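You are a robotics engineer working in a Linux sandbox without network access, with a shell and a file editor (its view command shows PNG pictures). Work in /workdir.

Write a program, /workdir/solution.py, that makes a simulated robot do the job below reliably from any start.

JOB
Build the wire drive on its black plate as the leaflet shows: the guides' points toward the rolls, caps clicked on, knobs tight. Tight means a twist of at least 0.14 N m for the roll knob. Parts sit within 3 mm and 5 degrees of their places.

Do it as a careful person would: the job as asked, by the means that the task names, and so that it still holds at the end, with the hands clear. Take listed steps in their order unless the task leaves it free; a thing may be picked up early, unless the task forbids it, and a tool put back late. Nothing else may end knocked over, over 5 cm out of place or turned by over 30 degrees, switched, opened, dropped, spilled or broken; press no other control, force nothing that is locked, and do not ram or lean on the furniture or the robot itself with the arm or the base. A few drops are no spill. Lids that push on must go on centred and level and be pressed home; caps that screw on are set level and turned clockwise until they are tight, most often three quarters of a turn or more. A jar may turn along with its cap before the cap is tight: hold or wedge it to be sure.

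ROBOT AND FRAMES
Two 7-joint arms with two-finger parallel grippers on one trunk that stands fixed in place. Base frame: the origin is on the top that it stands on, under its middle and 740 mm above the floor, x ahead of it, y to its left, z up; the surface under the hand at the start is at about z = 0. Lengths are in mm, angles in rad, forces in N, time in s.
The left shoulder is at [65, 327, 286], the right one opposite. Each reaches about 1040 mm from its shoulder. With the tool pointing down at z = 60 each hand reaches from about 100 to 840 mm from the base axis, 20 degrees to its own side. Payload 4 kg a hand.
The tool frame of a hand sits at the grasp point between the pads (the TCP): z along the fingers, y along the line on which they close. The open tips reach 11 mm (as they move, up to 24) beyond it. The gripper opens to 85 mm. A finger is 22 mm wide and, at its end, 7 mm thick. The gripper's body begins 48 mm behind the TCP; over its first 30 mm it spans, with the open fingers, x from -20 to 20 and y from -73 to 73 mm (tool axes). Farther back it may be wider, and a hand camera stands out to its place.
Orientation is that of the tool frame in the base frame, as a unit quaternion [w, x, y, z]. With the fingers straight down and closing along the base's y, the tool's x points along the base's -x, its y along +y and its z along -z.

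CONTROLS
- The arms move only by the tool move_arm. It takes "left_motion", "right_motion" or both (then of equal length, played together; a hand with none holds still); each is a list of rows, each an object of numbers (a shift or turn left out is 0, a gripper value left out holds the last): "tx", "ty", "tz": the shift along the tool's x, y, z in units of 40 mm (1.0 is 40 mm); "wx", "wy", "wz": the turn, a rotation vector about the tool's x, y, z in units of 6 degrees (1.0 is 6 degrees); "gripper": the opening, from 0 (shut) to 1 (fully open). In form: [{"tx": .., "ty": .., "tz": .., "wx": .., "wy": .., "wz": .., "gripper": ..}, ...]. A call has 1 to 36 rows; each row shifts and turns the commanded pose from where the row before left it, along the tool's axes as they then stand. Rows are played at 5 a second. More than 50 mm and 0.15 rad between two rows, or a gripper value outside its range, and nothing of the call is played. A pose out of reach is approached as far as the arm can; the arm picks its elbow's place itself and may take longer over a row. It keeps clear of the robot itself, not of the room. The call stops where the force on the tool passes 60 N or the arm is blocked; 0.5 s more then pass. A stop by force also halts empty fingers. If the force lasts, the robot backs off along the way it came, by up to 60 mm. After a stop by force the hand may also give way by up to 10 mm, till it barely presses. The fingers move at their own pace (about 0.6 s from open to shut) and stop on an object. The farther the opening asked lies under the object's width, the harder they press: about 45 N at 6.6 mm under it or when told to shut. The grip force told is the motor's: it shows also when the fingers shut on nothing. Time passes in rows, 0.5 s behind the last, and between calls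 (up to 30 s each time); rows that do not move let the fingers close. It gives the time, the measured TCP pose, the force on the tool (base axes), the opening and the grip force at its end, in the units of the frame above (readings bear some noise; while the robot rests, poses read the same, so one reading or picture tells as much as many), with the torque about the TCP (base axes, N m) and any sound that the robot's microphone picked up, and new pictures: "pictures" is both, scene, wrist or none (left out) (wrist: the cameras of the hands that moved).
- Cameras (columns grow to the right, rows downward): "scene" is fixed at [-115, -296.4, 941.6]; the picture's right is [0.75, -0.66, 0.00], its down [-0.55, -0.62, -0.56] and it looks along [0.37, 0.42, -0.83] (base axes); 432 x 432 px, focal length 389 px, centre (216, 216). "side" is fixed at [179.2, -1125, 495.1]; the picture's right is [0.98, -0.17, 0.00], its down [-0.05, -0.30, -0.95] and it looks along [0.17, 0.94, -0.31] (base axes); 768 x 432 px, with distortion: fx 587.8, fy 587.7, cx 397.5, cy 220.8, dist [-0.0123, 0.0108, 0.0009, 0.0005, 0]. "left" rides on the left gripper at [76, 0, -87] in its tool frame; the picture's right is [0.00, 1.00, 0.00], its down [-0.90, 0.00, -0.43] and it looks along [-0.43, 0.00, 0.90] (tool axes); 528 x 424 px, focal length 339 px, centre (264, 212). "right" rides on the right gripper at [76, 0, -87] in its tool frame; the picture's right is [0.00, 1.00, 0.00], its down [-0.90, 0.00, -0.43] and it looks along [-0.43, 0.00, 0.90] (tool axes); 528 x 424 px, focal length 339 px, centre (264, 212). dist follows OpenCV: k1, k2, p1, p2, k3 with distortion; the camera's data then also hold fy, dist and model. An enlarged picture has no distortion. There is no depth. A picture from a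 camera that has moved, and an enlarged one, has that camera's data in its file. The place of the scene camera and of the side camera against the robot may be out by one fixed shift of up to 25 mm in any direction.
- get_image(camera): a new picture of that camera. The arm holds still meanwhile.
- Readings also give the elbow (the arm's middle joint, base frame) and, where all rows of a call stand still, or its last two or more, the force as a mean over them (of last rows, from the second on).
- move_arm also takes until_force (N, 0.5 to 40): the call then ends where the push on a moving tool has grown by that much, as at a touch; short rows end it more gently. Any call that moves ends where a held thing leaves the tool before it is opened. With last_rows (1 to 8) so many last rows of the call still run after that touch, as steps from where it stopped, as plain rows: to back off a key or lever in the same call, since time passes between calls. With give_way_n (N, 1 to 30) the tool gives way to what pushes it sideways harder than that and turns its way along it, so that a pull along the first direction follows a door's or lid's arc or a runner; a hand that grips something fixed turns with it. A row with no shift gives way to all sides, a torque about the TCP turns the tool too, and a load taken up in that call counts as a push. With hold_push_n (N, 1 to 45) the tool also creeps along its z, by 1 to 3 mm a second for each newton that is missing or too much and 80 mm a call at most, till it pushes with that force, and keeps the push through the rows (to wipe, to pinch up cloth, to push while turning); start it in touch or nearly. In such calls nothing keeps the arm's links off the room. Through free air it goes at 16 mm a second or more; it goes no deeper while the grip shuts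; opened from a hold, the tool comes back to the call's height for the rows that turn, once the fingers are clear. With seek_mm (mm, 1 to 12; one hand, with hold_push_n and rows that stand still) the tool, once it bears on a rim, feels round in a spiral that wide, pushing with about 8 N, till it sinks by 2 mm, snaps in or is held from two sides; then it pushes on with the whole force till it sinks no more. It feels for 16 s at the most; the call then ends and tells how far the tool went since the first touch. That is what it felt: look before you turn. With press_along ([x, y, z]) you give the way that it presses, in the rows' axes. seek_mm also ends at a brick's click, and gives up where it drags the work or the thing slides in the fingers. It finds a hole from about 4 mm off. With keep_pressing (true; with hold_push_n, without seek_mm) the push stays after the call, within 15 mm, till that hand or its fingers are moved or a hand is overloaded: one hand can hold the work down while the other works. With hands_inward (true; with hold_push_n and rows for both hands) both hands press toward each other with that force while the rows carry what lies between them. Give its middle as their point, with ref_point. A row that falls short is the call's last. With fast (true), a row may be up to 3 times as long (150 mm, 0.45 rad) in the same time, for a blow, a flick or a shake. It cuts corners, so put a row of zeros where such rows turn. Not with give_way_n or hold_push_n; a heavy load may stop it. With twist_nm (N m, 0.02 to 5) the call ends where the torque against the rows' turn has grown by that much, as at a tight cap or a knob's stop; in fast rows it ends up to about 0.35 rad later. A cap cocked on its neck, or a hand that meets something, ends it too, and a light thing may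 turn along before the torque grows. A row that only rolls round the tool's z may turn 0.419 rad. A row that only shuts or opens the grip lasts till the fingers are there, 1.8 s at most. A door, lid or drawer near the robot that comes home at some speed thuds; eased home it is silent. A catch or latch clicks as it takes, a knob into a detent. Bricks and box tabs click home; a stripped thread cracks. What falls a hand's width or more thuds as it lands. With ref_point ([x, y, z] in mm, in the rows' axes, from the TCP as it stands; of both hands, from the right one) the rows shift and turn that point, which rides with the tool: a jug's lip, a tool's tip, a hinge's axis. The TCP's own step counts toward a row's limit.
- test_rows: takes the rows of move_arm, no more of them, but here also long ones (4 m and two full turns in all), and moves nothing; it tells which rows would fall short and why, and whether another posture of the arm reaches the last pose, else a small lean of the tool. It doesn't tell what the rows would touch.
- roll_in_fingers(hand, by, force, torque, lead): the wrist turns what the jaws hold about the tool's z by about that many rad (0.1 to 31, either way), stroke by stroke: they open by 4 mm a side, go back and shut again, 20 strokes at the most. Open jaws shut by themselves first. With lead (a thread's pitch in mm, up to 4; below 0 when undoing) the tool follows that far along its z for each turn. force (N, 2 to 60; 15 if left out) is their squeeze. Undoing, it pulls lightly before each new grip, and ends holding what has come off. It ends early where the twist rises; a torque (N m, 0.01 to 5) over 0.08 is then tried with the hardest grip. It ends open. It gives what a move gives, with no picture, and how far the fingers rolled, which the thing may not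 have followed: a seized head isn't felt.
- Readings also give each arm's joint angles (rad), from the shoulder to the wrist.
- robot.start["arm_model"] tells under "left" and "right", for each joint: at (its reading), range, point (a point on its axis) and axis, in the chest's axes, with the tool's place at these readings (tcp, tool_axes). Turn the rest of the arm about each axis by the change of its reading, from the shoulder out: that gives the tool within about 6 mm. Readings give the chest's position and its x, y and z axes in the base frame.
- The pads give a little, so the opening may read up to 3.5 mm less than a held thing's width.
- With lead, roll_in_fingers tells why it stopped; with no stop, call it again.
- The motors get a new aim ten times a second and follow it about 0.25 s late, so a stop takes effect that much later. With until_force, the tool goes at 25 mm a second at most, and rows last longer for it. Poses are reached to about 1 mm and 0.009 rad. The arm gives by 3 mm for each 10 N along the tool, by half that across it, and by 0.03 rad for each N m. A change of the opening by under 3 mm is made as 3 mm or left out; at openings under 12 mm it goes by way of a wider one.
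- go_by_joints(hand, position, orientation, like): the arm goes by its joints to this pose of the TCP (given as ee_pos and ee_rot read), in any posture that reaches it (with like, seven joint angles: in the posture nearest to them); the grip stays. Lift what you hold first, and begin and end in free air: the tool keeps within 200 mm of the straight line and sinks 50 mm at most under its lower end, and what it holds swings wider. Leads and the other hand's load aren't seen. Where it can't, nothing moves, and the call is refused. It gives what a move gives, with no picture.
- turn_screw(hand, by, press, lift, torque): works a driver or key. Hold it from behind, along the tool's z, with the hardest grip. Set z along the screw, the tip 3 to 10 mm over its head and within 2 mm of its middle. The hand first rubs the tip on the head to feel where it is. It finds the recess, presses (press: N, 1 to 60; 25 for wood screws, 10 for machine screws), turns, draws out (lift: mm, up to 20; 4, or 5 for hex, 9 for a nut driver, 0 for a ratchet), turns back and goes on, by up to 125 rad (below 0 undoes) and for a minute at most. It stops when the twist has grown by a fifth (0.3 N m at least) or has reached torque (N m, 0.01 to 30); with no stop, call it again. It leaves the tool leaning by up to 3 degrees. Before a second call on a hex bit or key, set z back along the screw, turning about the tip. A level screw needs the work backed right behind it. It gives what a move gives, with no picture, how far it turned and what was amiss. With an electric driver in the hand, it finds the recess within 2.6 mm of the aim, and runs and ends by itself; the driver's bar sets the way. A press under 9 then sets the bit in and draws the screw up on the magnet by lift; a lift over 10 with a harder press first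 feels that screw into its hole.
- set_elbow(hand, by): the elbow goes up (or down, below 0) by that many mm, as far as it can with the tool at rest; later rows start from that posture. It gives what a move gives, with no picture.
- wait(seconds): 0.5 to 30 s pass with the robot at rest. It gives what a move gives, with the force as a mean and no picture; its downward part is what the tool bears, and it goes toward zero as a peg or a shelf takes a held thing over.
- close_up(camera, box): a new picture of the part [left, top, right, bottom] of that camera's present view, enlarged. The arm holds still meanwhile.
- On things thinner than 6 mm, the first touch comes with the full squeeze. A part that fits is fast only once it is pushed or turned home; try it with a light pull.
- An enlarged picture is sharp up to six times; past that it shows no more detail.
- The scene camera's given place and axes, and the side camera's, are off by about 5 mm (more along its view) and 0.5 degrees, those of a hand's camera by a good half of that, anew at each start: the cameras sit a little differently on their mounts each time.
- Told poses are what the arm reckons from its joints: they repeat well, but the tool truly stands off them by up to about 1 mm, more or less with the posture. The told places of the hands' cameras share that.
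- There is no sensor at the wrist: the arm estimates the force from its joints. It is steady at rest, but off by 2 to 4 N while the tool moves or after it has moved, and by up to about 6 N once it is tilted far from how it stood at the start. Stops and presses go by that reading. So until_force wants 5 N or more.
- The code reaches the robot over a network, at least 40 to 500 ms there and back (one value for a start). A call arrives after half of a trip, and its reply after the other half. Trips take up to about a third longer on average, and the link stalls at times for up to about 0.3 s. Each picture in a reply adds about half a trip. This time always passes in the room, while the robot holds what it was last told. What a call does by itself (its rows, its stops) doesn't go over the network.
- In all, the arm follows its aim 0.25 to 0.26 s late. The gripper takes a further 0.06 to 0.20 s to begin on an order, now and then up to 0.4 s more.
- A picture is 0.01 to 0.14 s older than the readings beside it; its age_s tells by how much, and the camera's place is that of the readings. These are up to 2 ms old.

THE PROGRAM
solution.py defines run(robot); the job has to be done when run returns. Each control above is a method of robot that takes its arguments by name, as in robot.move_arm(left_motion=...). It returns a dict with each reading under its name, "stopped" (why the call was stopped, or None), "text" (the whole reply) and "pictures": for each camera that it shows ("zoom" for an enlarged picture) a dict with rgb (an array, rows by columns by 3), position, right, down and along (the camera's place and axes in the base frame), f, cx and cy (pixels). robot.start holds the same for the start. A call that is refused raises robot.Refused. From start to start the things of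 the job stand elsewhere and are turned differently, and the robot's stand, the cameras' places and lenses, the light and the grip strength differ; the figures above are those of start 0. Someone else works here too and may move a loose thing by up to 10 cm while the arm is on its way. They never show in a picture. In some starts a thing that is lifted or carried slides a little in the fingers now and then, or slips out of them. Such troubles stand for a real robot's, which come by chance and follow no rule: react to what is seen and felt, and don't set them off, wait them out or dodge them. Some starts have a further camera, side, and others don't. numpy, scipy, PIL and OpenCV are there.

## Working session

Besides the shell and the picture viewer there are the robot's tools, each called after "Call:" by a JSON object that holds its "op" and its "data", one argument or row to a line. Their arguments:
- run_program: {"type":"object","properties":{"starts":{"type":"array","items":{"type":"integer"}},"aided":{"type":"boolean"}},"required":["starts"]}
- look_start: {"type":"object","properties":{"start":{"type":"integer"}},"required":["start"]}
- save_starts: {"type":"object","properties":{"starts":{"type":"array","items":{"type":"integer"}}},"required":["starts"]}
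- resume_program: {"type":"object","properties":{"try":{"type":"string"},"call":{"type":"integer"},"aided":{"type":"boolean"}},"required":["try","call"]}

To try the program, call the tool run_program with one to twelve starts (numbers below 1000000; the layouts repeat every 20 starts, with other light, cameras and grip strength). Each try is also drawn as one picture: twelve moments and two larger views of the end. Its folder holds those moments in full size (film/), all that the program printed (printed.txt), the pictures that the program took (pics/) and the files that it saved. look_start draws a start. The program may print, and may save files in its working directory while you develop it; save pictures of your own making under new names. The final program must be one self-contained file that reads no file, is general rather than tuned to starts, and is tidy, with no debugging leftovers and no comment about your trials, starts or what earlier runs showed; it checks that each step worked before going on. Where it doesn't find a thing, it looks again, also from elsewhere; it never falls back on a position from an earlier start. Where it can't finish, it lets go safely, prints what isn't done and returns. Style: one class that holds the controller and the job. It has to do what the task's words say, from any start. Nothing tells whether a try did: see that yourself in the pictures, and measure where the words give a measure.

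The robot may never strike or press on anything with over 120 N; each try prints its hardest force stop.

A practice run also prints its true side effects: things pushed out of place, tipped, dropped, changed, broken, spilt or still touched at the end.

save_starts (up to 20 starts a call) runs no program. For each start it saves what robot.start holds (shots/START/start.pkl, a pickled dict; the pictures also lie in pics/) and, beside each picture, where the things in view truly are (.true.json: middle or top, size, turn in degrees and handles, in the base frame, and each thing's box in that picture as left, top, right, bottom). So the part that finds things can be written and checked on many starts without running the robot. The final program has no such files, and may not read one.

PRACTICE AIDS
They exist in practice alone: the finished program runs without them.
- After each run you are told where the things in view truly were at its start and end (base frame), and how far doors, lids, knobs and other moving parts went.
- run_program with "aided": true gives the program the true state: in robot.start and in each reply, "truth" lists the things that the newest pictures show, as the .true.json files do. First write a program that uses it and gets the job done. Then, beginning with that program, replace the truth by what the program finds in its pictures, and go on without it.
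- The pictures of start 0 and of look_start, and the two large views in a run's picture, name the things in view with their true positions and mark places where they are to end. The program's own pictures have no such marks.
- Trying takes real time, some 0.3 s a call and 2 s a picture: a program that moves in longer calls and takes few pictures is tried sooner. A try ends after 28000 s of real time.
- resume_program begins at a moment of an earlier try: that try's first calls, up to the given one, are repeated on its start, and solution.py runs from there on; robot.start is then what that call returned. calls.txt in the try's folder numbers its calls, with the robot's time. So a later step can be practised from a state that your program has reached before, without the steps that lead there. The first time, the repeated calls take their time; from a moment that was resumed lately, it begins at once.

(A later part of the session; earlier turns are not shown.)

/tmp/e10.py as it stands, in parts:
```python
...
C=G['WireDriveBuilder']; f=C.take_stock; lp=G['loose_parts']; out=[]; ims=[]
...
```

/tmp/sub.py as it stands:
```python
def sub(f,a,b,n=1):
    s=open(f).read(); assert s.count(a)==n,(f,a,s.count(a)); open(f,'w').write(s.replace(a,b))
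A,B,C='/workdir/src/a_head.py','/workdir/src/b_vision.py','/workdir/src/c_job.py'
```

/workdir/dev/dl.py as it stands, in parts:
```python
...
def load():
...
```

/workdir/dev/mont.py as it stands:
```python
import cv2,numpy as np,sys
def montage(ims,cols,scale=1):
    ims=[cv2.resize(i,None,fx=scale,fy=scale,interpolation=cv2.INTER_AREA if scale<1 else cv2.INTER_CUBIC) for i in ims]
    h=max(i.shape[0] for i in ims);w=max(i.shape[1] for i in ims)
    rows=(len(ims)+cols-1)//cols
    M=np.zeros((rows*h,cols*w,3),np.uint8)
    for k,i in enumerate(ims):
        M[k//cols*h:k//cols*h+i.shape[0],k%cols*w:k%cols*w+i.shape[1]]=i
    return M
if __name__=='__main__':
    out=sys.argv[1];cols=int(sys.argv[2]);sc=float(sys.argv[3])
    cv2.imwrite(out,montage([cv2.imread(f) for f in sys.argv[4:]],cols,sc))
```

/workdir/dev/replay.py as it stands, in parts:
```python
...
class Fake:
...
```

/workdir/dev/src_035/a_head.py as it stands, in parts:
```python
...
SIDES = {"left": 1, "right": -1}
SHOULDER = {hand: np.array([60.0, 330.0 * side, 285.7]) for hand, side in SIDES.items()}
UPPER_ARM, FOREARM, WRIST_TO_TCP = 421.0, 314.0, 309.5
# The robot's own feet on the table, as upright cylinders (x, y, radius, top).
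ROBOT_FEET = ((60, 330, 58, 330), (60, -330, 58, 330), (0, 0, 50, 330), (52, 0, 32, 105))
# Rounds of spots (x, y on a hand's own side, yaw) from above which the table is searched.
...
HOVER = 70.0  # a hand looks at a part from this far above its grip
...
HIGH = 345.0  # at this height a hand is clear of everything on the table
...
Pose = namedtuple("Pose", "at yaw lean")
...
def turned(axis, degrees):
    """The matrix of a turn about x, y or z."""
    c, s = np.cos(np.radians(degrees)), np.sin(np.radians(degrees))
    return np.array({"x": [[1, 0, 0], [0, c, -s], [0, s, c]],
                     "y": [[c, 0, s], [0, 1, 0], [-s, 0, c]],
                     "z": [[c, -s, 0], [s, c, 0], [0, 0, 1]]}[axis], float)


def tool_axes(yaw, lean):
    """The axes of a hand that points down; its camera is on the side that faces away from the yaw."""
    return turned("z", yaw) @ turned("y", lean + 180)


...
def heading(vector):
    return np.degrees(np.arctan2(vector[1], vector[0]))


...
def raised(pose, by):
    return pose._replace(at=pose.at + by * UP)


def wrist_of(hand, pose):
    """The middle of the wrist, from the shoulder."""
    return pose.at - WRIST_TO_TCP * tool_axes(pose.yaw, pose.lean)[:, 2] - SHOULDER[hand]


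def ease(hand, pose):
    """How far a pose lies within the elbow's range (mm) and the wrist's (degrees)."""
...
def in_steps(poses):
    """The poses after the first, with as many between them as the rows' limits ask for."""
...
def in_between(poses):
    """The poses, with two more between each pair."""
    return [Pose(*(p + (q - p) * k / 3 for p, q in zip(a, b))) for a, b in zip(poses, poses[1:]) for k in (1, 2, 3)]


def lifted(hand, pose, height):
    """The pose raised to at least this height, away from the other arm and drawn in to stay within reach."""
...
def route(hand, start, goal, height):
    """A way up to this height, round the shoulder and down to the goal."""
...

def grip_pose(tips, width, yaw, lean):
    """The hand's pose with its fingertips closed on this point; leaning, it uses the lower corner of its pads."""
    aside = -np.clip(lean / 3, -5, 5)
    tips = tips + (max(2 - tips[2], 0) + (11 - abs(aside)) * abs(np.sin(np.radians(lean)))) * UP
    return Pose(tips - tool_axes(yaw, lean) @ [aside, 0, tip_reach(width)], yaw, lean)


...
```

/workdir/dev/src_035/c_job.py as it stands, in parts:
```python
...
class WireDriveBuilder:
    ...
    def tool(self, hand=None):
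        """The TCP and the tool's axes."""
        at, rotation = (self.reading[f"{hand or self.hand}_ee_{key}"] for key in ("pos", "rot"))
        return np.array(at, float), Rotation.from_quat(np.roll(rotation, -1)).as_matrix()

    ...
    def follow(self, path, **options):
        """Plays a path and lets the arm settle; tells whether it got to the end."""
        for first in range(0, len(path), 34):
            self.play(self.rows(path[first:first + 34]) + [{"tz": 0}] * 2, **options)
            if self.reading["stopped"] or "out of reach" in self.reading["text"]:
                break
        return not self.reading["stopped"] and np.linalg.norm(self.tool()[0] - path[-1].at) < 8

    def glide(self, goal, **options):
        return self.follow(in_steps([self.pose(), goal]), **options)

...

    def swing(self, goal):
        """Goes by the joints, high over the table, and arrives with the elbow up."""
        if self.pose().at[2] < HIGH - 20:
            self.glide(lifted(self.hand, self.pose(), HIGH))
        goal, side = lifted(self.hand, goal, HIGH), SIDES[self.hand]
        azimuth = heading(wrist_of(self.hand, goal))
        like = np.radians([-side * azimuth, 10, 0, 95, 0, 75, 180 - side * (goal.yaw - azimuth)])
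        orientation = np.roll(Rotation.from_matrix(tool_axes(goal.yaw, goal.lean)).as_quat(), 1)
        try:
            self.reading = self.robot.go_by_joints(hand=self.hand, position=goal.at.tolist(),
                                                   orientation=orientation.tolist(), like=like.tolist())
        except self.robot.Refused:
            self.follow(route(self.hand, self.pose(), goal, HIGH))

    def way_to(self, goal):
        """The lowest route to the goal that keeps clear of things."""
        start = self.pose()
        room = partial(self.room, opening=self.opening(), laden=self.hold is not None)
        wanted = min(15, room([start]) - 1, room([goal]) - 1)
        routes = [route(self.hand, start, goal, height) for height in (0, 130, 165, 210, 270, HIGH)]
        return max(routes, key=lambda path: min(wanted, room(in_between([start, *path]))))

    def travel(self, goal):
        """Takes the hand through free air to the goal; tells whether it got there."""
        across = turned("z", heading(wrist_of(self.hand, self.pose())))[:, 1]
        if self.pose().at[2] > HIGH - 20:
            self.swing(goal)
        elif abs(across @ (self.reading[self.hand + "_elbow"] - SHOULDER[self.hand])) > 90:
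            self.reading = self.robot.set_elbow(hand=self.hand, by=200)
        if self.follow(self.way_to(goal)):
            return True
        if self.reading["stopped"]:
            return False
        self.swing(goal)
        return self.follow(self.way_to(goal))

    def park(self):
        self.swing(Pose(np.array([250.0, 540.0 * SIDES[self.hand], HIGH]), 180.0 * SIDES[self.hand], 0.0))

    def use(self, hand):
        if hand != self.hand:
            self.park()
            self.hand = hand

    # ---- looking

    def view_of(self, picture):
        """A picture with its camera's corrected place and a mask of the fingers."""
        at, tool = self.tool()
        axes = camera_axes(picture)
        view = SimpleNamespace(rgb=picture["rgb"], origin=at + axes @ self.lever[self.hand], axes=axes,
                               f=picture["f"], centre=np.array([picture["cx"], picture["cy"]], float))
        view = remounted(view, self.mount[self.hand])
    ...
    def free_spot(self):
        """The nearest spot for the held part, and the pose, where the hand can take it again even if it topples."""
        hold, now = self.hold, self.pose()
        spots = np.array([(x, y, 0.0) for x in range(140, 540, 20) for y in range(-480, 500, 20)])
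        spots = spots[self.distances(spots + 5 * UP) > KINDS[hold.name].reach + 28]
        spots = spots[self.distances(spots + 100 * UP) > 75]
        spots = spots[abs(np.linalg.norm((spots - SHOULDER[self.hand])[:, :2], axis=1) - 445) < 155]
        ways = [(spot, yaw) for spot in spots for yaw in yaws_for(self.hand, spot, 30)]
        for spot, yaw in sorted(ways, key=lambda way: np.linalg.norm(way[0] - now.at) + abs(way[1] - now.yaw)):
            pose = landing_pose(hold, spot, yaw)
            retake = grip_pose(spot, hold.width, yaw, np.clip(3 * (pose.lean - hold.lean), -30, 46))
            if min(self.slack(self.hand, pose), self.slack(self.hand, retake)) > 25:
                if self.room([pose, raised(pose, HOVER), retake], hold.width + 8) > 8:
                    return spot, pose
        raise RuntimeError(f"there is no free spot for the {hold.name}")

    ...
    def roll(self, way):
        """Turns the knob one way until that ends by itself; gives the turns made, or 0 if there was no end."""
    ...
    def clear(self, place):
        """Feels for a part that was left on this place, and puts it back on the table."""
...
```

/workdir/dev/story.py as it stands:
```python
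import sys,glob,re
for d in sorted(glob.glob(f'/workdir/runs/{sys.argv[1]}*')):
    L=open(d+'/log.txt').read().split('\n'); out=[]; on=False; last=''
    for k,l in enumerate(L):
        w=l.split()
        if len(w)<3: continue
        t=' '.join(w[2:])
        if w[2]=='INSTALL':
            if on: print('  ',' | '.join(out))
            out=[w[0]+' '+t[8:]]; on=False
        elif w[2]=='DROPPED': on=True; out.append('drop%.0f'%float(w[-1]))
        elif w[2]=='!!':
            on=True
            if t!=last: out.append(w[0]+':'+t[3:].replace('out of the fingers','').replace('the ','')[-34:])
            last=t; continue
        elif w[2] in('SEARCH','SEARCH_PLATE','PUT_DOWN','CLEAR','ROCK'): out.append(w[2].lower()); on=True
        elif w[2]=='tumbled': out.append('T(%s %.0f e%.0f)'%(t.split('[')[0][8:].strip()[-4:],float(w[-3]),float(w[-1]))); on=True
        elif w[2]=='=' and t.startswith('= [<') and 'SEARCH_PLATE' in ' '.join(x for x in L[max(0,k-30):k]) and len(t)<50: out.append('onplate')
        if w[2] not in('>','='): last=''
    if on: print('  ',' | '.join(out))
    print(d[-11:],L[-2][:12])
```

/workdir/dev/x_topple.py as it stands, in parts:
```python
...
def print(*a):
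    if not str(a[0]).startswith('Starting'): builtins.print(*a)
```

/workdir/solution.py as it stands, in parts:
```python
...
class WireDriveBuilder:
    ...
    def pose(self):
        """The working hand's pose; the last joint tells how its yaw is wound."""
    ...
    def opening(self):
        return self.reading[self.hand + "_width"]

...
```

```bash
cd /workdir; grep -l "leant" runs/*/log.txt; echo; grep -n "leant" runs/0[23]*/log.txt | cut -c1-420 | head -20; echo; for f in $(grep -l "other arm" runs/03*/log.txt runs/02[5-9]*/log.txt); do echo == $f; grep -m2 -B3 "other arm" $f | cut -c1-260; done
```

```text
runs/035_start104/log.txt

runs/035_start104/log.txt:542: 260  688.5       > move r 36  [137.4 291.0 339.6] F [6.7 -11.3 0.9] w 40.4 j 1.1 0.7 -0.2 0.9 -0.4 1.4 1.4 {'right hand out of reach, approached as far as the arm can': 'row 11 (row 11: the arm would meet the other arm; short by 6.0 mm and ', 'the left upper arm leant on something, up to 12 N': ''}
runs/035_start104/log.txt:544: 261  691.0       > move r 25  [148.8 331.3 339.1] F [-0.1 1.2 -0.3] w 40.4 j 1.0 0.6 -0.2 1.2 -0.6 1.1 1.2 {'right hand out of reach, approached as far as the arm can': 'row 7 (row 7: the arm would meet the other arm; short by 4.0 mm and 0.', 'the left upper arm leant on something, up to 12 N': ''}

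== runs/031_start10/log.txt
 459  807.2     = H(cap,[-2.03  0.   16.49],l133.9,t8.0,w26.6)
 459  807.2   PUT_DOWN
 459  807.2     TRAVEL P(218.5,-180.0,101.7,y180.0,l70.0)
 460  812.3       > move l 36  [-29.1 -251.8 202.4] F [0.4 1.3 -1.2] w 26.6 j 1.9 0.6 0.3 1.4 -0.2 0.9 -0.1 {'left hand out of reach, approached as far as the arm can': 'row 22 (row 22: the arm would meet the other arm; short by 7.0 mm and '}
 461  814.1       > move l 6  [-81.9 -204.8 346.1] F [-0.3 -0.9 -0.2] w 26.6 j 2.0 0.4 0.3 1.2 -0.1 1.3 -0.2 
 461  814.1       REFUSED go_by_joints it found no way there; nothing moved
 462  815.8       > move l 18  [-35.3 -269.3 324.4] F [0.3 0.7 -0.7] w 26.6 j 2.1 0.5 0.4 1.3 0.0 1.0 -0.6 {'left hand out of reach, approached as far as the arm can': "row 5 (row 5: the arm would meet the robot's body; short by 18.0 mm an"}
 463  819.8       > move l 23  [5.8 -273.0 331.1] F [0.6 -1.9 -0.7] w 26.6 j 1.7 0.5 -0.4 1.4 0.9 1.2 -1.5 {'left hand out of reach, approached as far as the arm can': 'row 6 (row 6: the arm would meet the other arm; short by 8.0 mm and 0.'}
== runs/031_start11/log.txt
 485  911.2     = H(outlet guide,[-25.97  -0.    36.08],l67.7,t450.0,w18.4)
 485  911.2   PUT_DOWN
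 485  911.2     TRAVEL P(216.5,120.0,107.7,y-180.0,l67.7)
 486  915.1       > move r 36  [103.1 252.7 268.4] F [1.6 0.4 -0.3] w 18.4 j 1.5 0.6 0.1 1.2 -0.0 1.2 -0.1 {'right hand out of reach, approached as far as the arm can': 'row 16 (row 16: the arm would meet the other arm; short by 12.0 mm and'}
== runs/034_start10/log.txt
  62  110.0     > move r 4  [291.9 279.6 164.7] F [-0.1 0.2 0.5] w 22.9 j 1.4 1.0 0.5 0.8 -0.4 1.4 -1.7 
  62  110.0     LOOK_ROUND
  62  110.0       TRAVEL P(262.1,279.9,228.8,y-180.0,l25.0)
  63  112.1         > move r 9  [263.4 276.6 223.0] F [-0.4 -1.6 0.9] w 22.9 j 1.7 0.9 0.6 1.0 -0.0 1.3 -1.3 {'right hand out of reach, approached as far as the arm can': 'row 7 (row 7: the arm would meet the other arm; short by 7.0 mm and 0.'}
== runs/034_start19/log.txt
 201  540.9     = H(inlet guide,[-16.58   0.    -3.92],l142.0,t360.0,w16.0)
 201  540.9   PUT_DOWN
 201  540.9     TRAVEL P(289.4,200.0,109.0,y-180.0,l70.0)
 202  544.4       > move r 36  [156.3 190.5 251.4] F [-2.7 2.4 -0.1] w 16.0 j 1.6 0.7 0.3 1.1 -0.1 1.6 0.7 {'right hand out of reach, approached as far as the arm can': 'row 14 (row 14: the arm would meet the other arm; short by 19.0 mm and'}
 203  546.1       > move r 5  [168.8 174.1 345.6] F [-1.4 3.5 1.4] w 16.0 j 1.5 0.6 0.3 0.8 -0.0 1.8 0.7 
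 203  546.1       REFUSED go_by_joints it found no way there; nothing moved
 204  547.4       > move r 22  [126.4 216.5 316.4] F [-0.3 3.5 -0.8] w 16.0 j 1.6 0.6 0.3 1.0 -0.2 1.6 0.5 {'right hand out of reach, approached as far as the arm can': 'row 3 (row 3: the arm would meet the other arm; short by 19.0 mm and 0'}
== runs/034_start7/log.txt
  73  142.6   PUT_DOWN
  73  142.6     TRAVEL P(132.4,215.6,121.5,y-150.0,l70.0)
  74  144.7       > set_ r 0 {'by': 200} [165.6 257.9 98.3] F [-0.2 -0.1 -1.4] w 18.0 j 0.9 0.9 -0.3 1.4 -0.4 0.8 1.6 {'right hand out of reach, approached as far as the arm can': 'row 1'}
  75  147.5       > move r 33  [143.2 307.4 337.2] F [0.4 0.7 0.2] w 18.0 j 1.0 0.5 -0.3 1.3 -0.4 0.9 1.1 {'right hand out of reach, approached as far as the arm can': 'row 11 (row 11: the arm would meet the other arm; short by 19.0 mm and'}
  75  147.5       REFUSED go_by_joints it found no way there; nothing moved
  76  150.7       > move r 21  [156.1 364.4 336.7] F [0.5 1.1 -0.1] w 18.0 j 1.9 0.5 0.6 1.6 -0.3 0.1 0.1 {'right hand out of reach, approached as far as the arm can': 'row 12 (row 12: the arm would meet the other arm; short by 13.0 mm and'}
== runs/035_start104/log.txt
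 259  685.3     = H(roll gear,[-5.54  0.   15.45],l151.5,t180.0,w40.4)
 259  685.3   PUT_DOWN
 259  685.3     TRAVEL P(138.8,207.8,101.7,y-150.0,l70.0)
 260  688.5       > move r 36  [137.4 291.0 339.6] F [6.7 -11.3 0.9] w 40.4 j 1.1 0.7 -0.2 0.9 -0.4 1.4 1.4 {'right hand out of reach, approached as far as the arm can': 'row 11 (row 11: the arm would meet the other arm; short by 6.0 mm and ', 'the left upper 
 260  688.5       REFUSED go_by_joints it found no way there; nothing moved
 261  691.0       > move r 25  [148.8 331.3 339.1] F [-0.1 1.2 -0.3] w 40.4 j 1.0 0.6 -0.2 1.2 -0.6 1.1 1.2 {'right hand out of reach, approached as far as the arm can': 'row 7 (row 7: the arm would meet the other arm; short by 4.0 mm and 0.', 'the left upper 
== runs/028_start3/log.txt
  60  106.1 > move r 1  [277.8 378.3 38.7] F [1.1 -1.4 -0.1] w 21.9 j 1.4 1.0 0.1 1.3 0.2 0.4 -0.5 
  61  107.6 > move r 4  [278.4 378.6 108.1] F [0.6 0.2 -0.6] w 21.9 j 1.3 0.9 0.0 1.3 0.2 0.5 -0.5 
  61  107.6 TRAVEL P(148.4,140.0,103.9,y0.0,l-35.0)
  62  110.4   > move r 34  [154.0 320.6 313.0] F [-0.3 -1.4 -0.8] w 21.9 j 1.3 0.7 -0.2 0.9 0.1 1.3 -0.0 {'right hand out of reach, approached as far as the arm can': 'row 11 (row 11: the arm would meet the other arm; short by 32.0 mm and'}
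== runs/028_start5/log.txt
 171  276.1 > get_image
 172  277.5 > move l 1  [213.8 -225.4 229.1] F [-1.4 0.7 -0.8] w 34.4 j 1.5 0.5 -0.0 1.5 0.5 0.9 -1.2 
 172  277.5 TRAVEL P(231.0,-288.0,110.1,y-41.5,l0.0)
 173  280.5   > move l 36  [140.2 -286.4 338.3] F [-1.7 0.7 1.6] w 34.4 j 1.2 0.6 -0.4 1.1 0.2 1.3 -0.0 {'left hand out of reach, approached as far as the arm can': 'row 12 (row 12: the arm would meet the other arm; short by 3.0 mm and '}
== runs/029_start1/log.txt
  80  173.9 > move r 4  [366.5 190.6 111.8] F [-1.3 2.1 -0.2] w 51.5 j 1.6 1.2 0.8 0.8 0.0 1.5 -1.9 
  80  173.9 TRAVEL P(344.2,180.0,100.0,y0.0,l-44.0)
  81  175.6   > set_ r 0 {'by': 200} [366.6 190.6 111.8] F [-1.5 0.9 -1.1] w 51.5 j 1.5 1.2 0.4 0.8 0.3 1.5 -2.0 {'right hand out of reach, approached as far as the arm can': 'row 1'}
  82  180.6   > move r 36  [187.2 295.7 256.3] F [1.0 0.0 -2.8] w 51.5 j 1.4 0.8 -0.1 0.9 0.1 1.4 -0.5 {'right hand out of reach, approached as far as the arm can': 'row 21 (row 21: the arm would meet the other arm; short by 17.0 mm and'}
== runs/029_start2/log.txt
 232  424.6 > move l 1  [240.9 -80.7 31.6] F [-0.2 -2.4 2.3] w 24.8 j 1.8 1.0 0.3 1.6 0.5 1.0 -2.4 
 233  425.9 > move l 4  [241.0 -81.1 102.2] F [2.0 -3.3 1.6] w 24.8 j 1.8 0.9 0.3 1.6 0.5 1.2 -2.3 
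 233  425.9 TRAVEL P(237.0,-97.3,97.7,y80.0,l-44.0)
 234  429.8   > move l 36  [164.0 -261.1 261.0] F [1.4 -1.2 0.7] w 24.8 j 1.5 0.7 -0.0 1.1 0.2 1.3 -1.2 {'left hand out of reach, approached as far as the arm can': 'row 16 (row 16: the arm would meet the other arm; short by 16.0 mm and'}
```

```bash
cd /workdir; awk '$1>=250 && $1<=264' runs/035_start104/log.txt | grep -v "fit_edges\|tumbled" | cut -c1-250; cat dev/replay.py
```

```text
 250  643.8     > go_b l 0  [249.5 540.1 345.0] F [0.8 0.6 1.1] w 85.2 j -0.9 -0.1 -0.0 1.8 -0.0 1.4 0.8 
 250  643.8     TRAVEL P(156.8,265.9,108.6,y-90.0,l22.0)
 251  650.6       > go_b r 0  [218.0 225.3 344.6] F [0.1 1.3 1.0] w 34.8 j 1.3 0.4 0.2 1.3 -0.2 1.1 0.5 
 252  653.1       > move r 9  [156.9 267.0 108.8] F [-0.5 0.5 3.4] w 34.8 j 1.4 0.7 0.1 1.7 -0.3 0.4 0.5 
 252  653.1     INSPECT <roll gear [156.8 270.1]>
 253  653.1       > get_image
 254  653.1       > close_up
 254  653.1       = [True <roll gear [145.8 267.4] T122/0>]
 254  653.1     GRASP G(-67.6,<roll gear [145.8 267.4] T122/0>,right,P(157.7,265.1,38.2,y-10.9,l30.0),41.0,51.0)
 255  672.8       > move r 1  [157.0 267.0 109.0] F [-0.7 0.5 3.4] w 50.9 j 1.4 0.7 0.1 1.7 -0.3 0.4 0.5 
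 255  672.8       TRAVEL P(157.7,265.1,108.2,y-10.9,l30.0)
 256  678.1         > move r 23  [156.9 265.0 107.9] F [-1.4 -1.1 1.0] w 50.9 j 1.0 1.0 -0.3 1.1 -0.3 1.2 1.9 
 257  682.1       > move r 4 {'until_force': 12} [158.1 264.8 38.4] F [-1.8 0.3 2.2] w 50.9 j 1.0 1.1 -0.3 1.1 -0.3 1.1 1.9 
 258  683.7       > move r 1  [158.2 264.7 38.6] F [-1.8 0.2 2.4] w 40.4 j 1.0 1.1 -0.3 1.1 -0.3 1.1 1.9 
 259  685.3       > move r 4  [158.1 264.6 108.5] F [-1.4 -0.5 -0.9] w 40.4 j 1.0 1.0 -0.3 1.1 -0.3 1.2 1.9 
 259  685.3       = H(roll gear,[-5.54  0.   15.45],l151.5,t180.0,w40.4)
 259  685.3     = H(roll gear,[-5.54  0.   15.45],l151.5,t180.0,w40.4)
 259  685.3   PUT_DOWN
 259  685.3     TRAVEL P(138.8,207.8,101.7,y-150.0,l70.0)
 260  688.5       > move r 36  [137.4 291.0 339.6] F [6.7 -11.3 0.9] w 40.4 j 1.1 0.7 -0.2 0.9 -0.4 1.4 1.4 {'right hand out of reach, approached as far as the arm can': 'row 11 (row 11: the arm would meet the other arm; short by 6.0 mm and ', 'the l
 260  688.5       REFUSED go_by_joints it found no way there; nothing moved
 261  691.0       > move r 25  [148.8 331.3 339.1] F [-0.1 1.2 -0.3] w 40.4 j 1.0 0.6 -0.2 1.2 -0.6 1.1 1.2 {'right hand out of reach, approached as far as the arm can': 'row 7 (row 7: the arm would meet the other arm; short by 4.0 mm and 0.', 'the l
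 262  694.2       > move r 30  [150.1 416.9 339.8] F [0.1 1.6 -1.6] w 40.4 j 1.6 0.5 0.2 1.5 -0.6 0.2 0.5 {'right hand out of reach, approached as far as the arm can': 'row 12 (row 12: the arm would meet the other arm; short by 10.0 mm and'}
 262  694.2     !! the hand can't get there with the roll gear
 262  694.2   RECOVER roll gear
 263  695.8     > move r 4  [194.7 459.9 339.8] F [-0.6 1.3 -1.3] w 40.4 j 1.5 0.6 0.2 1.3 -0.6 0.3 0.6 
 263  695.8     PUT_DOWN
 263  695.8       TRAVEL P(175.5,200.0,101.7,y-180.0,l70.0)
 263  695.8         REFUSED go_by_joints it found no way there; nothing moved
 264  700.5         > move r 17  [229.2 433.3 343.6] F [0.5 0.3 0.1] w 40.4 j 1.9 0.7 0.7 1.3 0.5 0.3 -1.0 {'right hand out of reach, approached as far as the arm can': 'row 6 (row 6: the arm would meet the other arm; short by 9.0 mm and 0.'}
"""python -i / exec: replay(run_dir) runs the present source against recorded replies"""
import sys,pickle,json,time,glob,os; sys.path.insert(0,'/workdir/dev')
import cv2, numpy as np
class End(BaseException): pass
class Refused(Exception): pass
def unpack(rep):
    rep=dict(rep); rep['pictures']={k:{**p,'rgb':cv2.imdecode(p['rgb'],1)} for k,p in rep['pictures'].items()}; return rep
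class Fake:
    Refused=Refused
    def __init__(s,rec,upto): s.rec=rec; s.i=0; s.upto=upto; s.start=unpack(rec[0][2])
    def __getattr__(s,name):
        def call(**kw):
            s.i+=1
            if s.i>=len(s.rec) or s.i>s.upto: raise End('end')
            n,k,rep=s.rec[s.i]
            if n!=name or set(k)!=set(kw): raise End(f'diverged at {s.i}: {n} {list(k)} vs {name} {list(kw)}')
            if isinstance(rep,str): raise Refused(rep)
            return unpack(rep)
        return call
def replay(d,upto=1e9,own=True):
    d=d if os.path.isdir(str(d)) else glob.glob(f'/workdir/runs/{int(d):03d}_*')[0]
    src=open(d+'/solution.py').read() if own else ''.join(open('/workdir/'+f).read() for f in('src/a_head.py','src/b_vision.py','src/c_job.py','dev/harness.py'))
    G={'_REPLAY':True,'__name__':'sol'}; exec(compile(src,'sol','exec'),G); G['_pack']=lambda r:None
    try: G['run'](Fake(pickle.load(open(d+'/rec.pkl','rb')),upto))
    except End as e: print('replay:',e)
    return G
def views_of(run,upto=1e9):
    """replays and gives every view that went into take_stock, with the builder's state then"""
    d=run if os.path.isdir(str(run)) else glob.glob(f'/workdir/runs/{int(run):03d}_*')[0]
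    G={'_REPLAY':True,'__name__':'sol'}; exec(compile(open(d+'/solution.py').read(),'sol','exec'),G); G['_pack']=lambda r:None
    out=[]; C=G['WireDriveBuilder']; f=C.take_stock
    def g(self,view):
        f(self,view); out.append(dict(n=G['_ST']['n'],view={k:v for k,v in vars(view).items() if k not in('colours','hidden')},plate=self.plate.copy(),leaflet=self.leaflet.copy(),built=len(self.built),held=self.hold is not None,hand=self.hand,cal=bool(self.mount[self.hand].any())))
    C.take_stock=g
    import io,contextlib
    with contextlib.redirect_stdout(io.StringIO()):
        try: G['run'](Fake(pickle.load(open(d+'/rec.pkl','rb')),upto))
        except End: pass
    return out,G
def fits_of(d,upto=1e9):
    import io,contextlib
    d=d if os.path.isdir(str(d)) else '/workdir/runs/'+d
    with contextlib.redirect_stdout(io.StringIO()): G=replay(d,upto)
    out=[]
    for f in G['_FITS']:
        f=dict(f); f['views']=[{k:v for k,v in vars(x).items() if k not in('colours','hidden')} for x in f['views']]; out.append(f)
    return out
if __name__=='__main__':
    for d in sys.argv[1:]: pickle.dump([f for f in fits_of(d)],open(f'/workdir/data/fits_{d}.pkl','wb'))
```

```bash
cd /workdir; cat > dev/ways.py <<'EOF'
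"""collect the way_to requests of recorded runs"""
import sys,pickle,io,contextlib,copy; sys.path.insert(0,'/workdir/dev')
from replay import *
def ways(d):
    G={'_REPLAY':True,'__name__':'sol'}; exec(compile(open(d+'/solution.py').read(),'sol','exec'),G); G['_pack']=lambda r:None
    out=[]; C=G['WireDriveBuilder']; f=C.way_to
    def g(self,goal):
        out.append(dict(n=G['_ST']['n'],hand=self.hand,start=tuple(self.pose()),goal=tuple(goal),opening=self.opening(),hold=self.hold and tuple(self.hold),
            loose=[dict(name=p.name,spot=p.spot.copy(),rest=tuple(p.rest),yaw=p.yaw,error=p.error) for p in self.loose],built=[p.name for p in self.built],plate=self.plate.copy(),leaflet=self.leaflet.copy(),
            reading={k:v for k,v in self.reading.items() if k!='pictures'}))
        return f(self,goal)
    C.way_to=g
    with contextlib.redirect_stdout(io.StringIO()):
        try: G['run'](Fake(pickle.load(open(d+'/rec.pkl','rb')),1e9))
        except End as e: sys.stderr.write(f'{d} {e}\n')
    return out
for r in sys.argv[1:]:
    try:
        o=ways('/workdir/runs/'+r); pickle.dump(o,open(f'/workdir/data/ways_{r}.pkl','wb')); print(r,len(o),flush=True)
    except Exception as e: print(r,'ERR',e)
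EOF
export OMP_NUM_THREADS=1 OPENBLAS_NUM_THREADS=1
(timeout 570 python3 dev/ways.py 035_start104 034_start10 034_start7 031_start11 035_start96 > /tmp/w1.txt 2>&1 &) ; timeout 570 python3 dev/ways.py 034_start19 031_start10 035_start97 035_start98 035_start99 > /tmp/w2.txt 2>&1; cat /tmp/w1.txt /tmp/w2.txt; grep -h "left_elbow" runs/035_start104/calls.txt | head -2; python3 - <<'EOF'
import pickle
R=pickle.load(open('/workdir/runs/035_start104/rec.pkl','rb'))
for n,k,r in R[140:150]:
    if isinstance(r,dict) and 'left_elbow' in r: print(n,r['left_elbow'],r['left_ee_pos'],r['right_elbow'],r['right_ee_pos'])
EOF
```

```text
035_start104 115
034_start19 64
031_start10 134
035_start97 84
035_start98 76
035_start99 66
move_arm [236.9, 150.1, 623.0] [414.2, 24.7, 86.1] [37.0, -312.8, 706.0] [250.1, -540.0, 344.8]
move_arm [213.0, 175.0, 646.1] [413.9, 26.2, 143.2] [37.0, -312.8, 706.0] [250.1, -539.9, 344.8]
move_arm [169.1, 221.9, 678.0] [414.2, 26.4, 345.6] [37.0, -312.8, 706.0] [250.1, -540.0, 344.8]
go_by_joints [39.0, 313.8, 705.9] [249.9, 540.2, 344.7] [37.0, -312.8, 706.0] [250.1, -540.0, 344.8]
go_by_joints [39.0, 313.0, 706.0] [250.1, 539.9, 344.9] [173.0, -202.1, 671.1] [237.3, 263.1, 345.4]
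move_arm [39.0, 313.0, 706.0] [250.1, 540.0, 344.9] [238.9, -96.0, 586.9] [155.0, 293.8, 108.0]
```

```bash
cd /workdir; cat /tmp/w1.txt; ls data/ways_*; cat > /tmp/ed1.py <<'EOF'
exec(open('/tmp/sub.py').read())
sub(A,'''# The robot's own feet on the table, as upright cylinders (x, y, radius, top).
ROBOT_FEET = ((60, 330, 58, 330), (60, -330, 58, 330), (0, 0, 50, 330), (52, 0, 32, 105))''',
'''# The robot's own feet and a parked upper arm over each shoulder, as upright cylinders (x, y, radius, top).
ROBOT_POSTS = ((60, 330, 58, 760), (60, -330, 58, 760), (0, 0, 50, 330), (52, 0, 32, 105))''')
s=open(C).read().replace('ROBOT_FEET','ROBOT_POSTS'); open(C,'w').write(s)
sub(A,'''def grip_pose(''','''def routes(hand, start, goal):
    """Ways to the goal, the most fitting first: low ones round the shoulder, straight ones, and one over everything."""
    heights = (0, 130, 165, 210, 270)
    yield from (route(hand, start, goal, height) for height in heights)
    for height in heights:
        path = in_steps([start, lifted(hand, start, height), lifted(hand, goal, height), goal])
        if min(ease(hand, pose) for pose in path) > min(ease(hand, start), ease(hand, goal), 0) - 5:
            yield path
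    yield route(hand, start, goal, HIGH)


def grip_pose(''')
sub(C,'''        routes = [route(self.hand, start, goal, height) for height in (0, 130, 165, 210, 270, HIGH)]
        return max(routes, key=lambda path: min(wanted, room(in_between([start, *path]))))''',
'''        return max(routes(self.hand, start, goal), key=lambda path: min(wanted, room(in_between([start, *path]))))''')
EOF
python3 /tmp/ed1.py
cat > /tmp/w3.py <<'EOF'
import pickle,glob,sys,numpy as np
from types import SimpleNamespace as NS
def load(dirn):
    G={'__name__':'s'}; exec(''.join(open(f'/workdir/{dirn}/{f}').read() for f in('a_head.py','b_vision.py','c_job.py')),G); return G
N,O=load('src'),load('dev/src_035')
def make(G,w):
    b=G['WireDriveBuilder'].__new__(G['WireDriveBuilder']); b.hand=w['hand']; b.reading=w['reading']; b.plate=w['plate']; b.leaflet=w['leaflet']; b.barred=[]
    b.hold=w['hold'] and G['Hold'](*w['hold']); b.built=[p for p in G['PLACES'] if p.name in w['built']]
    b.loose=[NS(**{**p,'rest':G['Rest'](*p['rest'])}) for p in w['loose']]; return b
def P(p): return f"({p[0][0]:.0f},{p[0][1]:.0f},{p[0][2]:.0f},y{p[1]:.0f},l{p[2]:.0f})"
if __name__=='__main__':
  tot=0
  for f in sorted(glob.glob('/workdir/data/ways_*.pkl')):
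    for w in pickle.load(open(f,'rb')):
        n,o=make(N,w),make(O,w); g=N['Pose'](*w['goal']); s=n.pose(); tot+=1
        pn,po=n.way_to(g),o.way_to(O['Pose'](*w['goal']))
        room=lambda p:n.room(p,n.opening(),laden=n.hold is not None)
        wanted=min(15,room([s])-1,room([g])-1)
        ro=room(N['in_between']([s,*po])); rn=room(N['in_between']([s,*pn])) if pn else np.nan
        same=pn and len(pn)==len(po) and all(np.allclose(a.at,b.at) for a,b in zip(pn,po))
        if not same or rn<min(wanted,3):
            print(f[19:-4],w['n'],w['hand'][0],P(s),P(g),f"want {wanted:.0f} old {ro:.0f} n{len(po)} z{max(p.at[2] for p in po):.0f} new {rn:.0f}",pn and f"n{len(pn)} z{max(p.at[2] for p in pn):.0f}",'same' if same else '')
  print(tot)
EOF
python3 /tmp/w3.py
```

```text
035_start104 115
034_start10 36
data/ways_031_start10.pkl
data/ways_034_start10.pkl
data/ways_034_start19.pkl
data/ways_035_start104.pkl
data/ways_035_start97.pkl
data/ways_035_start98.pkl
data/ways_035_start99.pkl
031_start10 459 l (235,-185,97,y-0,l-46) (218,-180,102,y180,l70) want 15 old -78 n43 z345 new -21 n33 z165 
031_start10 462 l (-35,-269,324,y111,l25) (218,-180,102,y180,l70) want 4 old -33 n21 z345 new 16 n14 z324 
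034_start10 153 r (-0,199,121,y-180,l0) (-13,220,96,y-59,l0) want 4 old -20 n26 z270 new 5 n30 z345 
034_start10 158 r (-12,220,165,y-59,l0) (2,194,229,y-60,l25) want 4 old 4 n5 z229 new 7 n10 z270 
034_start10 163 r (-8,211,120,y0,l0) (1,198,98,y-240,l-22) want 12 old -5 n33 z119 new -5 n33 z119 same
034_start10 167 r (1,198,97,y-240,l-22) (118,180,108,y-180,l68) want 12 old -9 n17 z130 new 4 n25 z270 
034_start10 180 r (117,180,110,y-180,l68) (140,180,121,y-180,l0) want 15 old 21 n22 z345 new 19 n10 z121 
034_start19 201 r (347,171,99,y-25,l-38) (289,200,109,y-180,l70) want 15 old -73 n39 z345 new 15 n26 z109 
034_start19 204 r (126,216,316,y-76,l-2) (289,200,109,y-180,l70) want -31 old -38 n26 z345 new -24 n19 z316 
034_start19 215 r (380,-310,110,y-90,l70) (272,129,121,y-90,l0) want 15 old 56 n38 z345 new 23 n14 z130 
034_start19 286 r (140,173,96,y-187,l-22) (117,180,107,y-180,l68) want 15 old 19 n26 z345 new 19 n12 z107 
034_start19 296 r (117,180,111,y-180,l68) (140,180,121,y-180,l0) want 15 old 21 n22 z345 new 19 n10 z121 
035_start104 225 r (470,-52,230,y-210,l25) (581,-231,109,y-90,l30) want 8 old 9 n26 z345 new 9 n19 z226 
035_start104 255 r (157,267,109,y-90,l22) (158,265,108,y-11,l30) want 12 old 6 n21 z270 new 14 n21 z270 
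035_start104 259 r (158,265,108,y-11,l30) (139,208,102,y-150,l70) want 14 old -81 n37 z345 new -8 n30 z270 
035_start104 261 r (149,331,339,y-51,l42) (139,208,102,y-150,l70) want -4 old -64 n28 z345 new 3 n22 z339 
035_start104 264 r (229,433,344,y-127,l60) (176,200,102,y-180,l70) want -32 old -40 n18 z345 new -40 n18 z345 same
035_start104 266 r (230,433,344,y-127,l60) (176,200,102,y-180,l70) want -31 old -40 n18 z345 new -40 n18 z345 same
035_start104 268 r (230,433,344,y-127,l60) (216,200,102,y-180,l70) want -31 old -36 n16 z345 new -33 n9 z317 
035_start104 270 r (230,433,344,y-127,l60) (216,200,102,y-180,l70) want -31 old -36 n16 z345 new -33 n9 z317 
035_start104 273 r (230,433,344,y-127,l60) (116,180,102,y-180,l70) want -31 old -52 n20 z345 new -52 n20 z345 same
035_start104 275 r (230,433,344,y-127,l60) (116,180,102,y-180,l70) want -31 old -52 n20 z345 new -52 n20 z345 same
035_start104 277 r (230,433,344,y-127,l60) (196,160,102,y-180,l70) want -31 old -34 n19 z345 new -32 n11 z327 
035_start104 279 r (230,433,344,y-127,l60) (196,160,102,y-180,l70) want -31 old -34 n19 z345 new -32 n11 z327 
035_start104 282 r (230,433,344,y-127,l60) (156,160,102,y-180,l70) want -31 old -41 n19 z345 new -41 n10 z319 
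035_start104 284 r (230,433,344,y-127,l60) (156,160,102,y-180,l70) want -31 old -41 n19 z345 new -41 n10 z319 
035_start104 286 r (230,433,344,y-127,l60) (116,140,102,y-180,l70) want -31 old -53 n20 z345 new -46 n10 z319 
035_start104 288 r (230,433,344,y-127,l60) (116,140,102,y-180,l70) want -31 old -53 n20 z345 new -46 n10 z319 
035_start99 392 l (159,-381,113,y45,l30) (147,-200,113,y0,l30) want 7 old -2 n16 z270 new 9 n15 z270 
575
```

```bash
cd /workdir; grep -h "REFUSED" runs/0[123]*/log.txt | awk '{print $1}' | sort -n | tr '\n' ' '; echo; grep -c "REFUSED" runs/0[23]*/log.txt | grep -v ":0"; grep -h "REFUSED" runs/*/log.txt | cut -c13-150 | sed 's/^ *//' | sort | uniq -c; cat /tmp/w1.txt
```

```text
75 78 83 134 134 169 203 209 235 260 263 265 267 269 272 274 276 278 281 283 285 287 290 300 370 403 461 464 466 468 470 473 475 477 479 482 484 486 487 488 491 493 495 497 500 502 504 506 509 511 513 515 518 520 522 524 527 529 531 533 536 538 538 540 542 545 547 549 551 554 556 558 560 563 565 567 569 572 574 576 578 581 583 704 
runs/021_start6/log.txt:1
runs/021_start7/log.txt:1
runs/028_start8/log.txt:1
runs/029_start1/log.txt:1
runs/029_start2/log.txt:1
runs/030_start14/log.txt:1
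runs/031_start10/log.txt:55
runs/031_start11/log.txt:1
runs/032_start6/log.txt:1
runs/034_start10/log.txt:1
runs/034_start19/log.txt:1
runs/034_start7/log.txt:2
runs/035_start104/log.txt:14
     83 REFUSED go_by_joints it found no way there; nothing moved
      1 REFUSED move_arm the rows must be a list of 1 to 36 entries
035_start104 115
034_start10 36
034_start7 42
```

```bash
cd /workdir; cat > /tmp/ed2.py <<'EOF'
exec(open('/tmp/sub.py').read())
s=open(A).read(); i=s.index('def routes('); j=s.index('def grip_pose(')
s=s[:i]+'''def routes(hand, start, goal):
    """Ways to the goal, the plainest first: round the shoulder or straight, and with the hand upright on the way."""
    heights, least = (0, 130, 165, 210, 270, HIGH), min(ease(hand, start), ease(hand, goal), 0) - 5
    yield from (route(hand, start, goal, height) for height in heights[:-1])
    for lean, height in itertools.product((1, 0.5, 0), heights):
        first, last = (lifted(hand, pose._replace(lean=lean * pose.lean), height) for pose in (start, goal))
        for crossing in ([], route(hand, first, last, height)):
            path = in_steps([start, lifted(hand, start, height), first, *crossing, last, lifted(hand, goal, height), goal])
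            if min(ease(hand, pose) for pose in path) > least:
                yield path
    yield route(hand, start, goal, HIGH)


'''+s[j:]
open(A,'w').write(s)
s=open(C).read(); i=s.index('    def swing('); j=s.index('    # ---- looking')
s=s[:i]+'''    def swing(self, goal):
        """Goes by the joints, high over the table, and arrives with the elbow up; tells whether there was a way."""
        if self.pose().at[2] < HIGH - 20:
            self.glide(lifted(self.hand, self.pose(), HIGH))
        goal, side = lifted(self.hand, goal, HIGH), SIDES[self.hand]
        azimuth = heading(wrist_of(self.hand, goal))
        like = np.radians([-side * azimuth, 10, 0, 95, 0, 75, 180 - side * (goal.yaw - azimuth)])
        orientation = np.roll(Rotation.from_matrix(tool_axes(goal.yaw, goal.lean)).as_quat(), 1)
        try:
            self.reading = self.robot.go_by_joints(hand=self.hand, position=goal.at.tolist(),
                                                   orientation=orientation.tolist(), like=like.tolist())
        except self.robot.Refused:
            return self.leaflet is not None and self.follow(self.way_to(goal))
        return True

    def way_to(self, goal):
        """The plainest route to the goal that keeps well clear of things, else the clearest; empty if none is clear."""
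        start = self.pose()
        room = partial(self.room, opening=self.opening(), laden=self.hold is not None)
        wanted = min(15, room([start]) - 1, room([goal]) - 1)
        best, most = [], min(wanted, 0) - 2
        for path in routes(self.hand, start, goal):
            gap = room(in_between([start, *path]))
            if gap > most:
                best, most = path, gap
            if gap >= wanted:
                break
        return best

    def travel(self, goal):
        """Takes the hand through free air to the goal; tells whether it got there."""
        across = turned("z", heading(wrist_of(self.hand, self.pose())))[:, 1]
        if self.pose().at[2] > HIGH - 20:
            self.swing(goal)
        elif abs(across @ (self.reading[self.hand + "_elbow"] - SHOULDER[self.hand])) > 90:
            self.reading = self.robot.set_elbow(hand=self.hand, by=200)
        way = self.way_to(goal)
        if self.follow(way):
            return True
        if way and self.reading["stopped"]:
            return False
        self.swing(goal)
        return self.follow(self.way_to(goal))

    def park(self):
        return self.swing(Pose(np.array([250.0, 540.0 * SIDES[self.hand], HIGH]), 180.0 * SIDES[self.hand], 0.0))

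    def use(self, hand):
        if hand != self.hand and not self.park():
            raise RuntimeError(f"the {self.hand} hand can't get out of the way")
        self.hand = hand

'''+s[j:]
open(C,'w').write(s)
sub(C,'''        return not self.reading["stopped"] and np.linalg.norm(self.tool()[0] - path[-1].at) < 8''',
'''        return bool(path) and not self.reading["stopped"] and np.linalg.norm(self.tool()[0] - path[-1].at) < 8''')
sub(C,'''                if self.room([pose, raised(pose, HOVER), retake], hold.width + 8) > 8:
''','''                over = raised(pose, HOVER)
                if self.room([pose, over, retake], hold.width + 8) > 8 and self.way_to(over):
''')
EOF
python3 /tmp/ed2.py; time python3 /tmp/w3.py
```

```text
031_start10 459 l (235,-185,97,y-0,l-46) (218,-180,102,y180,l70) want 15 old -78 n43 z345 new 32 n35 z102 
031_start10 462 l (-35,-269,324,y111,l25) (218,-180,102,y180,l70) want 4 old -33 n21 z345 new 16 n14 z324 
034_start10 153 r (-0,199,121,y-180,l0) (-13,220,96,y-59,l0) want 4 old -20 n26 z270 new 5 n30 z345 
034_start10 158 r (-12,220,165,y-59,l0) (2,194,229,y-60,l25) want 4 old 4 n5 z229 new 7 n10 z270 
034_start10 163 r (-8,211,120,y0,l0) (1,198,98,y-240,l-22) want 12 old -5 n33 z119 new 11 n45 z270 
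034_start10 167 r (1,198,97,y-240,l-22) (118,180,108,y-180,l68) want 12 old -9 n17 z130 new 16 n18 z108 
034_start10 180 r (117,180,110,y-180,l68) (140,180,121,y-180,l0) want 15 old 21 n22 z345 new 19 n10 z121 
034_start19 201 r (347,171,99,y-25,l-38) (289,200,109,y-180,l70) want 15 old -73 n39 z345 new 15 n26 z109 
034_start19 204 r (126,216,316,y-76,l-2) (289,200,109,y-180,l70) want -31 old -38 n26 z345 new -24 n19 z316 
034_start19 215 r (380,-310,110,y-90,l70) (272,129,121,y-90,l0) want 15 old 56 n38 z345 new 23 n14 z130 
034_start19 286 r (140,173,96,y-187,l-22) (117,180,107,y-180,l68) want 15 old 19 n26 z345 new 19 n12 z107 
034_start19 296 r (117,180,111,y-180,l68) (140,180,121,y-180,l0) want 15 old 21 n22 z345 new 19 n10 z121 
034_start7 65 r (118,149,228,y-150,l25) (170,256,121,y-150,l0) want 9 old 10 n17 z345 new 10 n10 z270 
034_start7 74 r (166,258,98,y-36,l30) (132,216,121,y-150,l70) want 15 old -64 n31 z345 new 9 n32 z270 
034_start7 76 r (156,364,337,y-107,l55) (132,216,121,y-150,l70) want -50 old -39 n18 z345 new -45 n15 z337 
034_start7 89 r (131,180,122,y-180,l70) (140,180,121,y-180,l0) want 15 old 20 n22 z345 new 19 n10 z122 
034_start7 97 r (154,180,96,y-181,l-22) (117,180,108,y-180,l68) want 15 old 19 n26 z345 new 19 n13 z108 
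034_start7 107 r (118,179,111,y-180,l68) (140,180,121,y-180,l0) want 15 old 22 n22 z345 new 20 n10 z121 
035_start104 225 r (470,-52,230,y-210,l25) (581,-231,109,y-90,l30) want 8 old 9 n26 z345 new 9 n19 z226 
035_start104 255 r (157,267,109,y-90,l22) (158,265,108,y-11,l30) want 12 old 6 n21 z270 new 14 n21 z270 
035_start104 259 r (158,265,108,y-11,l30) (139,208,102,y-150,l70) want 14 old -81 n37 z345 new 12 n37 z270 
035_start104 261 r (149,331,339,y-51,l42) (139,208,102,y-150,l70) want -4 old -64 n28 z345 new 3 n22 z339 
035_start104 264 r (229,433,344,y-127,l60) (176,200,102,y-180,l70) want -32 old -40 n18 z345 new -29 n27 z344 
035_start104 266 r (230,433,344,y-127,l60) (176,200,102,y-180,l70) want -31 old -40 n18 z345 new -28 n27 z344 
035_start104 268 r (230,433,344,y-127,l60) (216,200,102,y-180,l70) want -31 old -36 n16 z345 new -28 n27 z344 
035_start104 270 r (230,433,344,y-127,l60) (216,200,102,y-180,l70) want -31 old -36 n16 z345 new -28 n27 z344 
035_start104 273 r (230,433,344,y-127,l60) (116,180,102,y-180,l70) want -31 old -52 n20 z345 new -28 n27 z344 
035_start104 275 r (230,433,344,y-127,l60) (116,180,102,y-180,l70) want -31 old -52 n20 z345 new -28 n27 z344 
035_start104 277 r (230,433,344,y-127,l60) (196,160,102,y-180,l70) want -31 old -34 n19 z345 new -28 n27 z344 
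035_start104 279 r (230,433,344,y-127,l60) (196,160,102,y-180,l70) want -31 old -34 n19 z345 new -28 n27 z344 
035_start104 282 r (230,433,344,y-127,l60) (156,160,102,y-180,l70) want -31 old -41 n19 z345 new -28 n27 z344 
035_start104 284 r (230,433,344,y-127,l60) (156,160,102,y-180,l70) want -31 old -41 n19 z345 new -28 n27 z344 
035_start104 286 r (230,433,344,y-127,l60) (116,140,102,y-180,l70) want -31 old -53 n20 z345 new -28 n27 z344 
035_start104 288 r (230,433,344,y-127,l60) (116,140,102,y-180,l70) want -31 old -53 n20 z345 new -28 n27 z344 
035_start99 392 l (159,-381,113,y45,l30) (147,-200,113,y0,l30) want 7 old -2 n16 z270 new 9 n15 z270 
617
real	0m27.654s
user	0m24.627s
sys	0m2.805s
```

```bash
cd /workdir; cat /tmp/e10.py; cat > /tmp/e11.py <<'EOF'
import sys,pickle,io,contextlib; sys.path.insert(0,'/workdir/dev')
from replay import *
def go(d,upto):
    G={'_REPLAY':True,'__name__':'sol'}; exec(compile(open(d+'/solution.py').read(),'sol','exec'),G); G['_pack']=lambda r:None
    out=[]; C=G['WireDriveBuilder']; f=C.take_stock
    def g(self,view):
        f(self,view)
        if self.sought: out.append(dict(n=G['_ST']['n'],sought=self.sought,view={k:v for k,v in vars(view).items() if k not in('colours',)},plate=self.plate.copy(),leaflet=self.leaflet.copy(),built=len(self.built)))
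    C.take_stock=g
    with contextlib.redirect_stdout(io.StringIO()):
        try: G['run'](Fake(pickle.load(open(d+'/rec.pkl','rb')),upto))
        except End: pass
    return out
for r in sys.argv[1:]:
    o=go('/workdir/runs/'+r,1e9); pickle.dump(o,open(f'/workdir/data/sought_{r}.pkl','wb')); print(r,len(o),flush=True)
EOF
python3 dev/story.py 035 | cut -c1-200; df -h /workdir | tail -1
```

```text
import sys,pickle,time,numpy as np; sys.path.insert(0,'/workdir/dev'); sys.path.insert(0,'/workdir')
import replay, io, contextlib, cv2
from mont import montage
np.set_printoptions(suppress=True,precision=1)
d='/workdir/runs/'+sys.argv[1]; ns=list(map(int,sys.argv[2:]))
G={'_REPLAY':True,'__name__':'sol'}; exec(compile(open(d+'/solution.py').read(),'sol','exec'),G); G['_pack']=lambda r:None
C=G['WireDriveBuilder']; f=C.take_stock; lp=G['loose_parts']; out=[]; ims=[]
def g(self,v):
    f(self,v)
    if G['_ST']['n'] in ns:
        r=lp(v,self.sought); out.append(f"{G['_ST']['n']} {[(x[0],x[1][:2],round(x[2],2)) for x in r]}")
        im=v.rgb.copy(); im[v.hidden]//=2; im[v.colours.grey&~v.hidden]=(255,0,255)
        for x in r: cv2.circle(im,tuple(int(t) for t in G['project'](v,x[1])),12,(0,255,0),2)
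        ims.append(im[...,::-1].copy())
C.take_stock=g
with contextlib.redirect_stdout(io.StringIO()):
    try: G['run'](replay.Fake(pickle.load(open(d+'/rec.pkl','rb')),max(ns)+1))
    except replay.End: pass
print('\n'.join(out).replace('array','').replace('np.float64',''))
cv2.imwrite('/workdir/dev/m1.png',montage(ims,2,1))
   149 left plain roll | rock
   192 left grooved roll | 201:grooved roll slipped  | 216:grooved roll slipped  | search_plate | onplate
   250 right grooved roll | T(roll 90 e93) | 264:grooved roll slipped 
   288 inlet guide | 298:inlet guide slipped 
35_start100  451 1402.2 
   129 back right gear | put_down
   247 inlet guide | put_down
   399 right knob | T(gear 75 e2) | T(knob 75 e2) | 402:knob isn't where it was seen
35_start101  426 1281.4 
   88 front right gear | T(gear 0 e48) | T(knob 30 e15)
   330 drive gear's cap | put_down
35_start102  402 1079.6 
   51 drive gear | put_down
   108 front right gear | 116:fingers missed roll gear
35_start103  417 1128.9 
   72 front left gear | 80:fingers missed roll gear
   143 back right gear | put_down | 156:roll gear slipped  | search_plate | T(gear 89 e2) | T(knob 89 e9) | 175:roll gear isn't where it was seen | T(gear 89 e13) | T(knob 90 e25) | 182:roll gear isn'
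35_start104  607 1759.0 
   132 back right gear | put_down
   186 right plain roll | rock
   269 middle guide | put_down
   394 right knob | put_down
35_start107  430 1093.7 
   51 drive gear | 61:drive gear slipped 
   120 back left gear | 133:roll gear slipped 
   155 back right gear | T(gear 123 e35) | T(knob 43 e17) | put_down | T(gear 75 e-0) | T(knob 105 e-0) | 178:roll gear isn't where it was seen | T(gear 150 e16) | T(knob 31 e9) | put_down
   347 outlet guide | put_down
   417 drive gear's cap | put_down
35_start109  496 1361.1 
   202 right grooved roll | 210:grooved roll slipped  | 221:grooved roll slipped  | put_down
   279 middle guide | put_down
35_start110  428 1085.5 
   228 inlet guide | put_down
   342 drive gear's cap | put_down
035_start96  416 1200.8 
   51 drive gear | 60:drive gear slipped 
   141 back right gear | put_down
   200 right plain roll | put_down
   315 outlet guide | put_down
   370 right cap | 382:fingers missed cap
   401 drive gear's cap | put_down | 428:cap sits askew in fingers | put_down
035_start97  493 1388.6 
   168 right plain roll | rock
   192 left grooved roll | 203:grooved roll slipped  | put_down
   240 right grooved roll | put_down
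   315 outlet guide | put_down
   427 right knob | put_down
035_start98  467 1180.7 
   51 drive gear | 63:fingers missed drive gear
   375 right knob | T(gear 75 e3) | T(knob 77 e3) | 381:knob isn't where it was seen | put_down
035_start99  422 1233.5 
/dev/vda        252G   16G   67G  19% /
```

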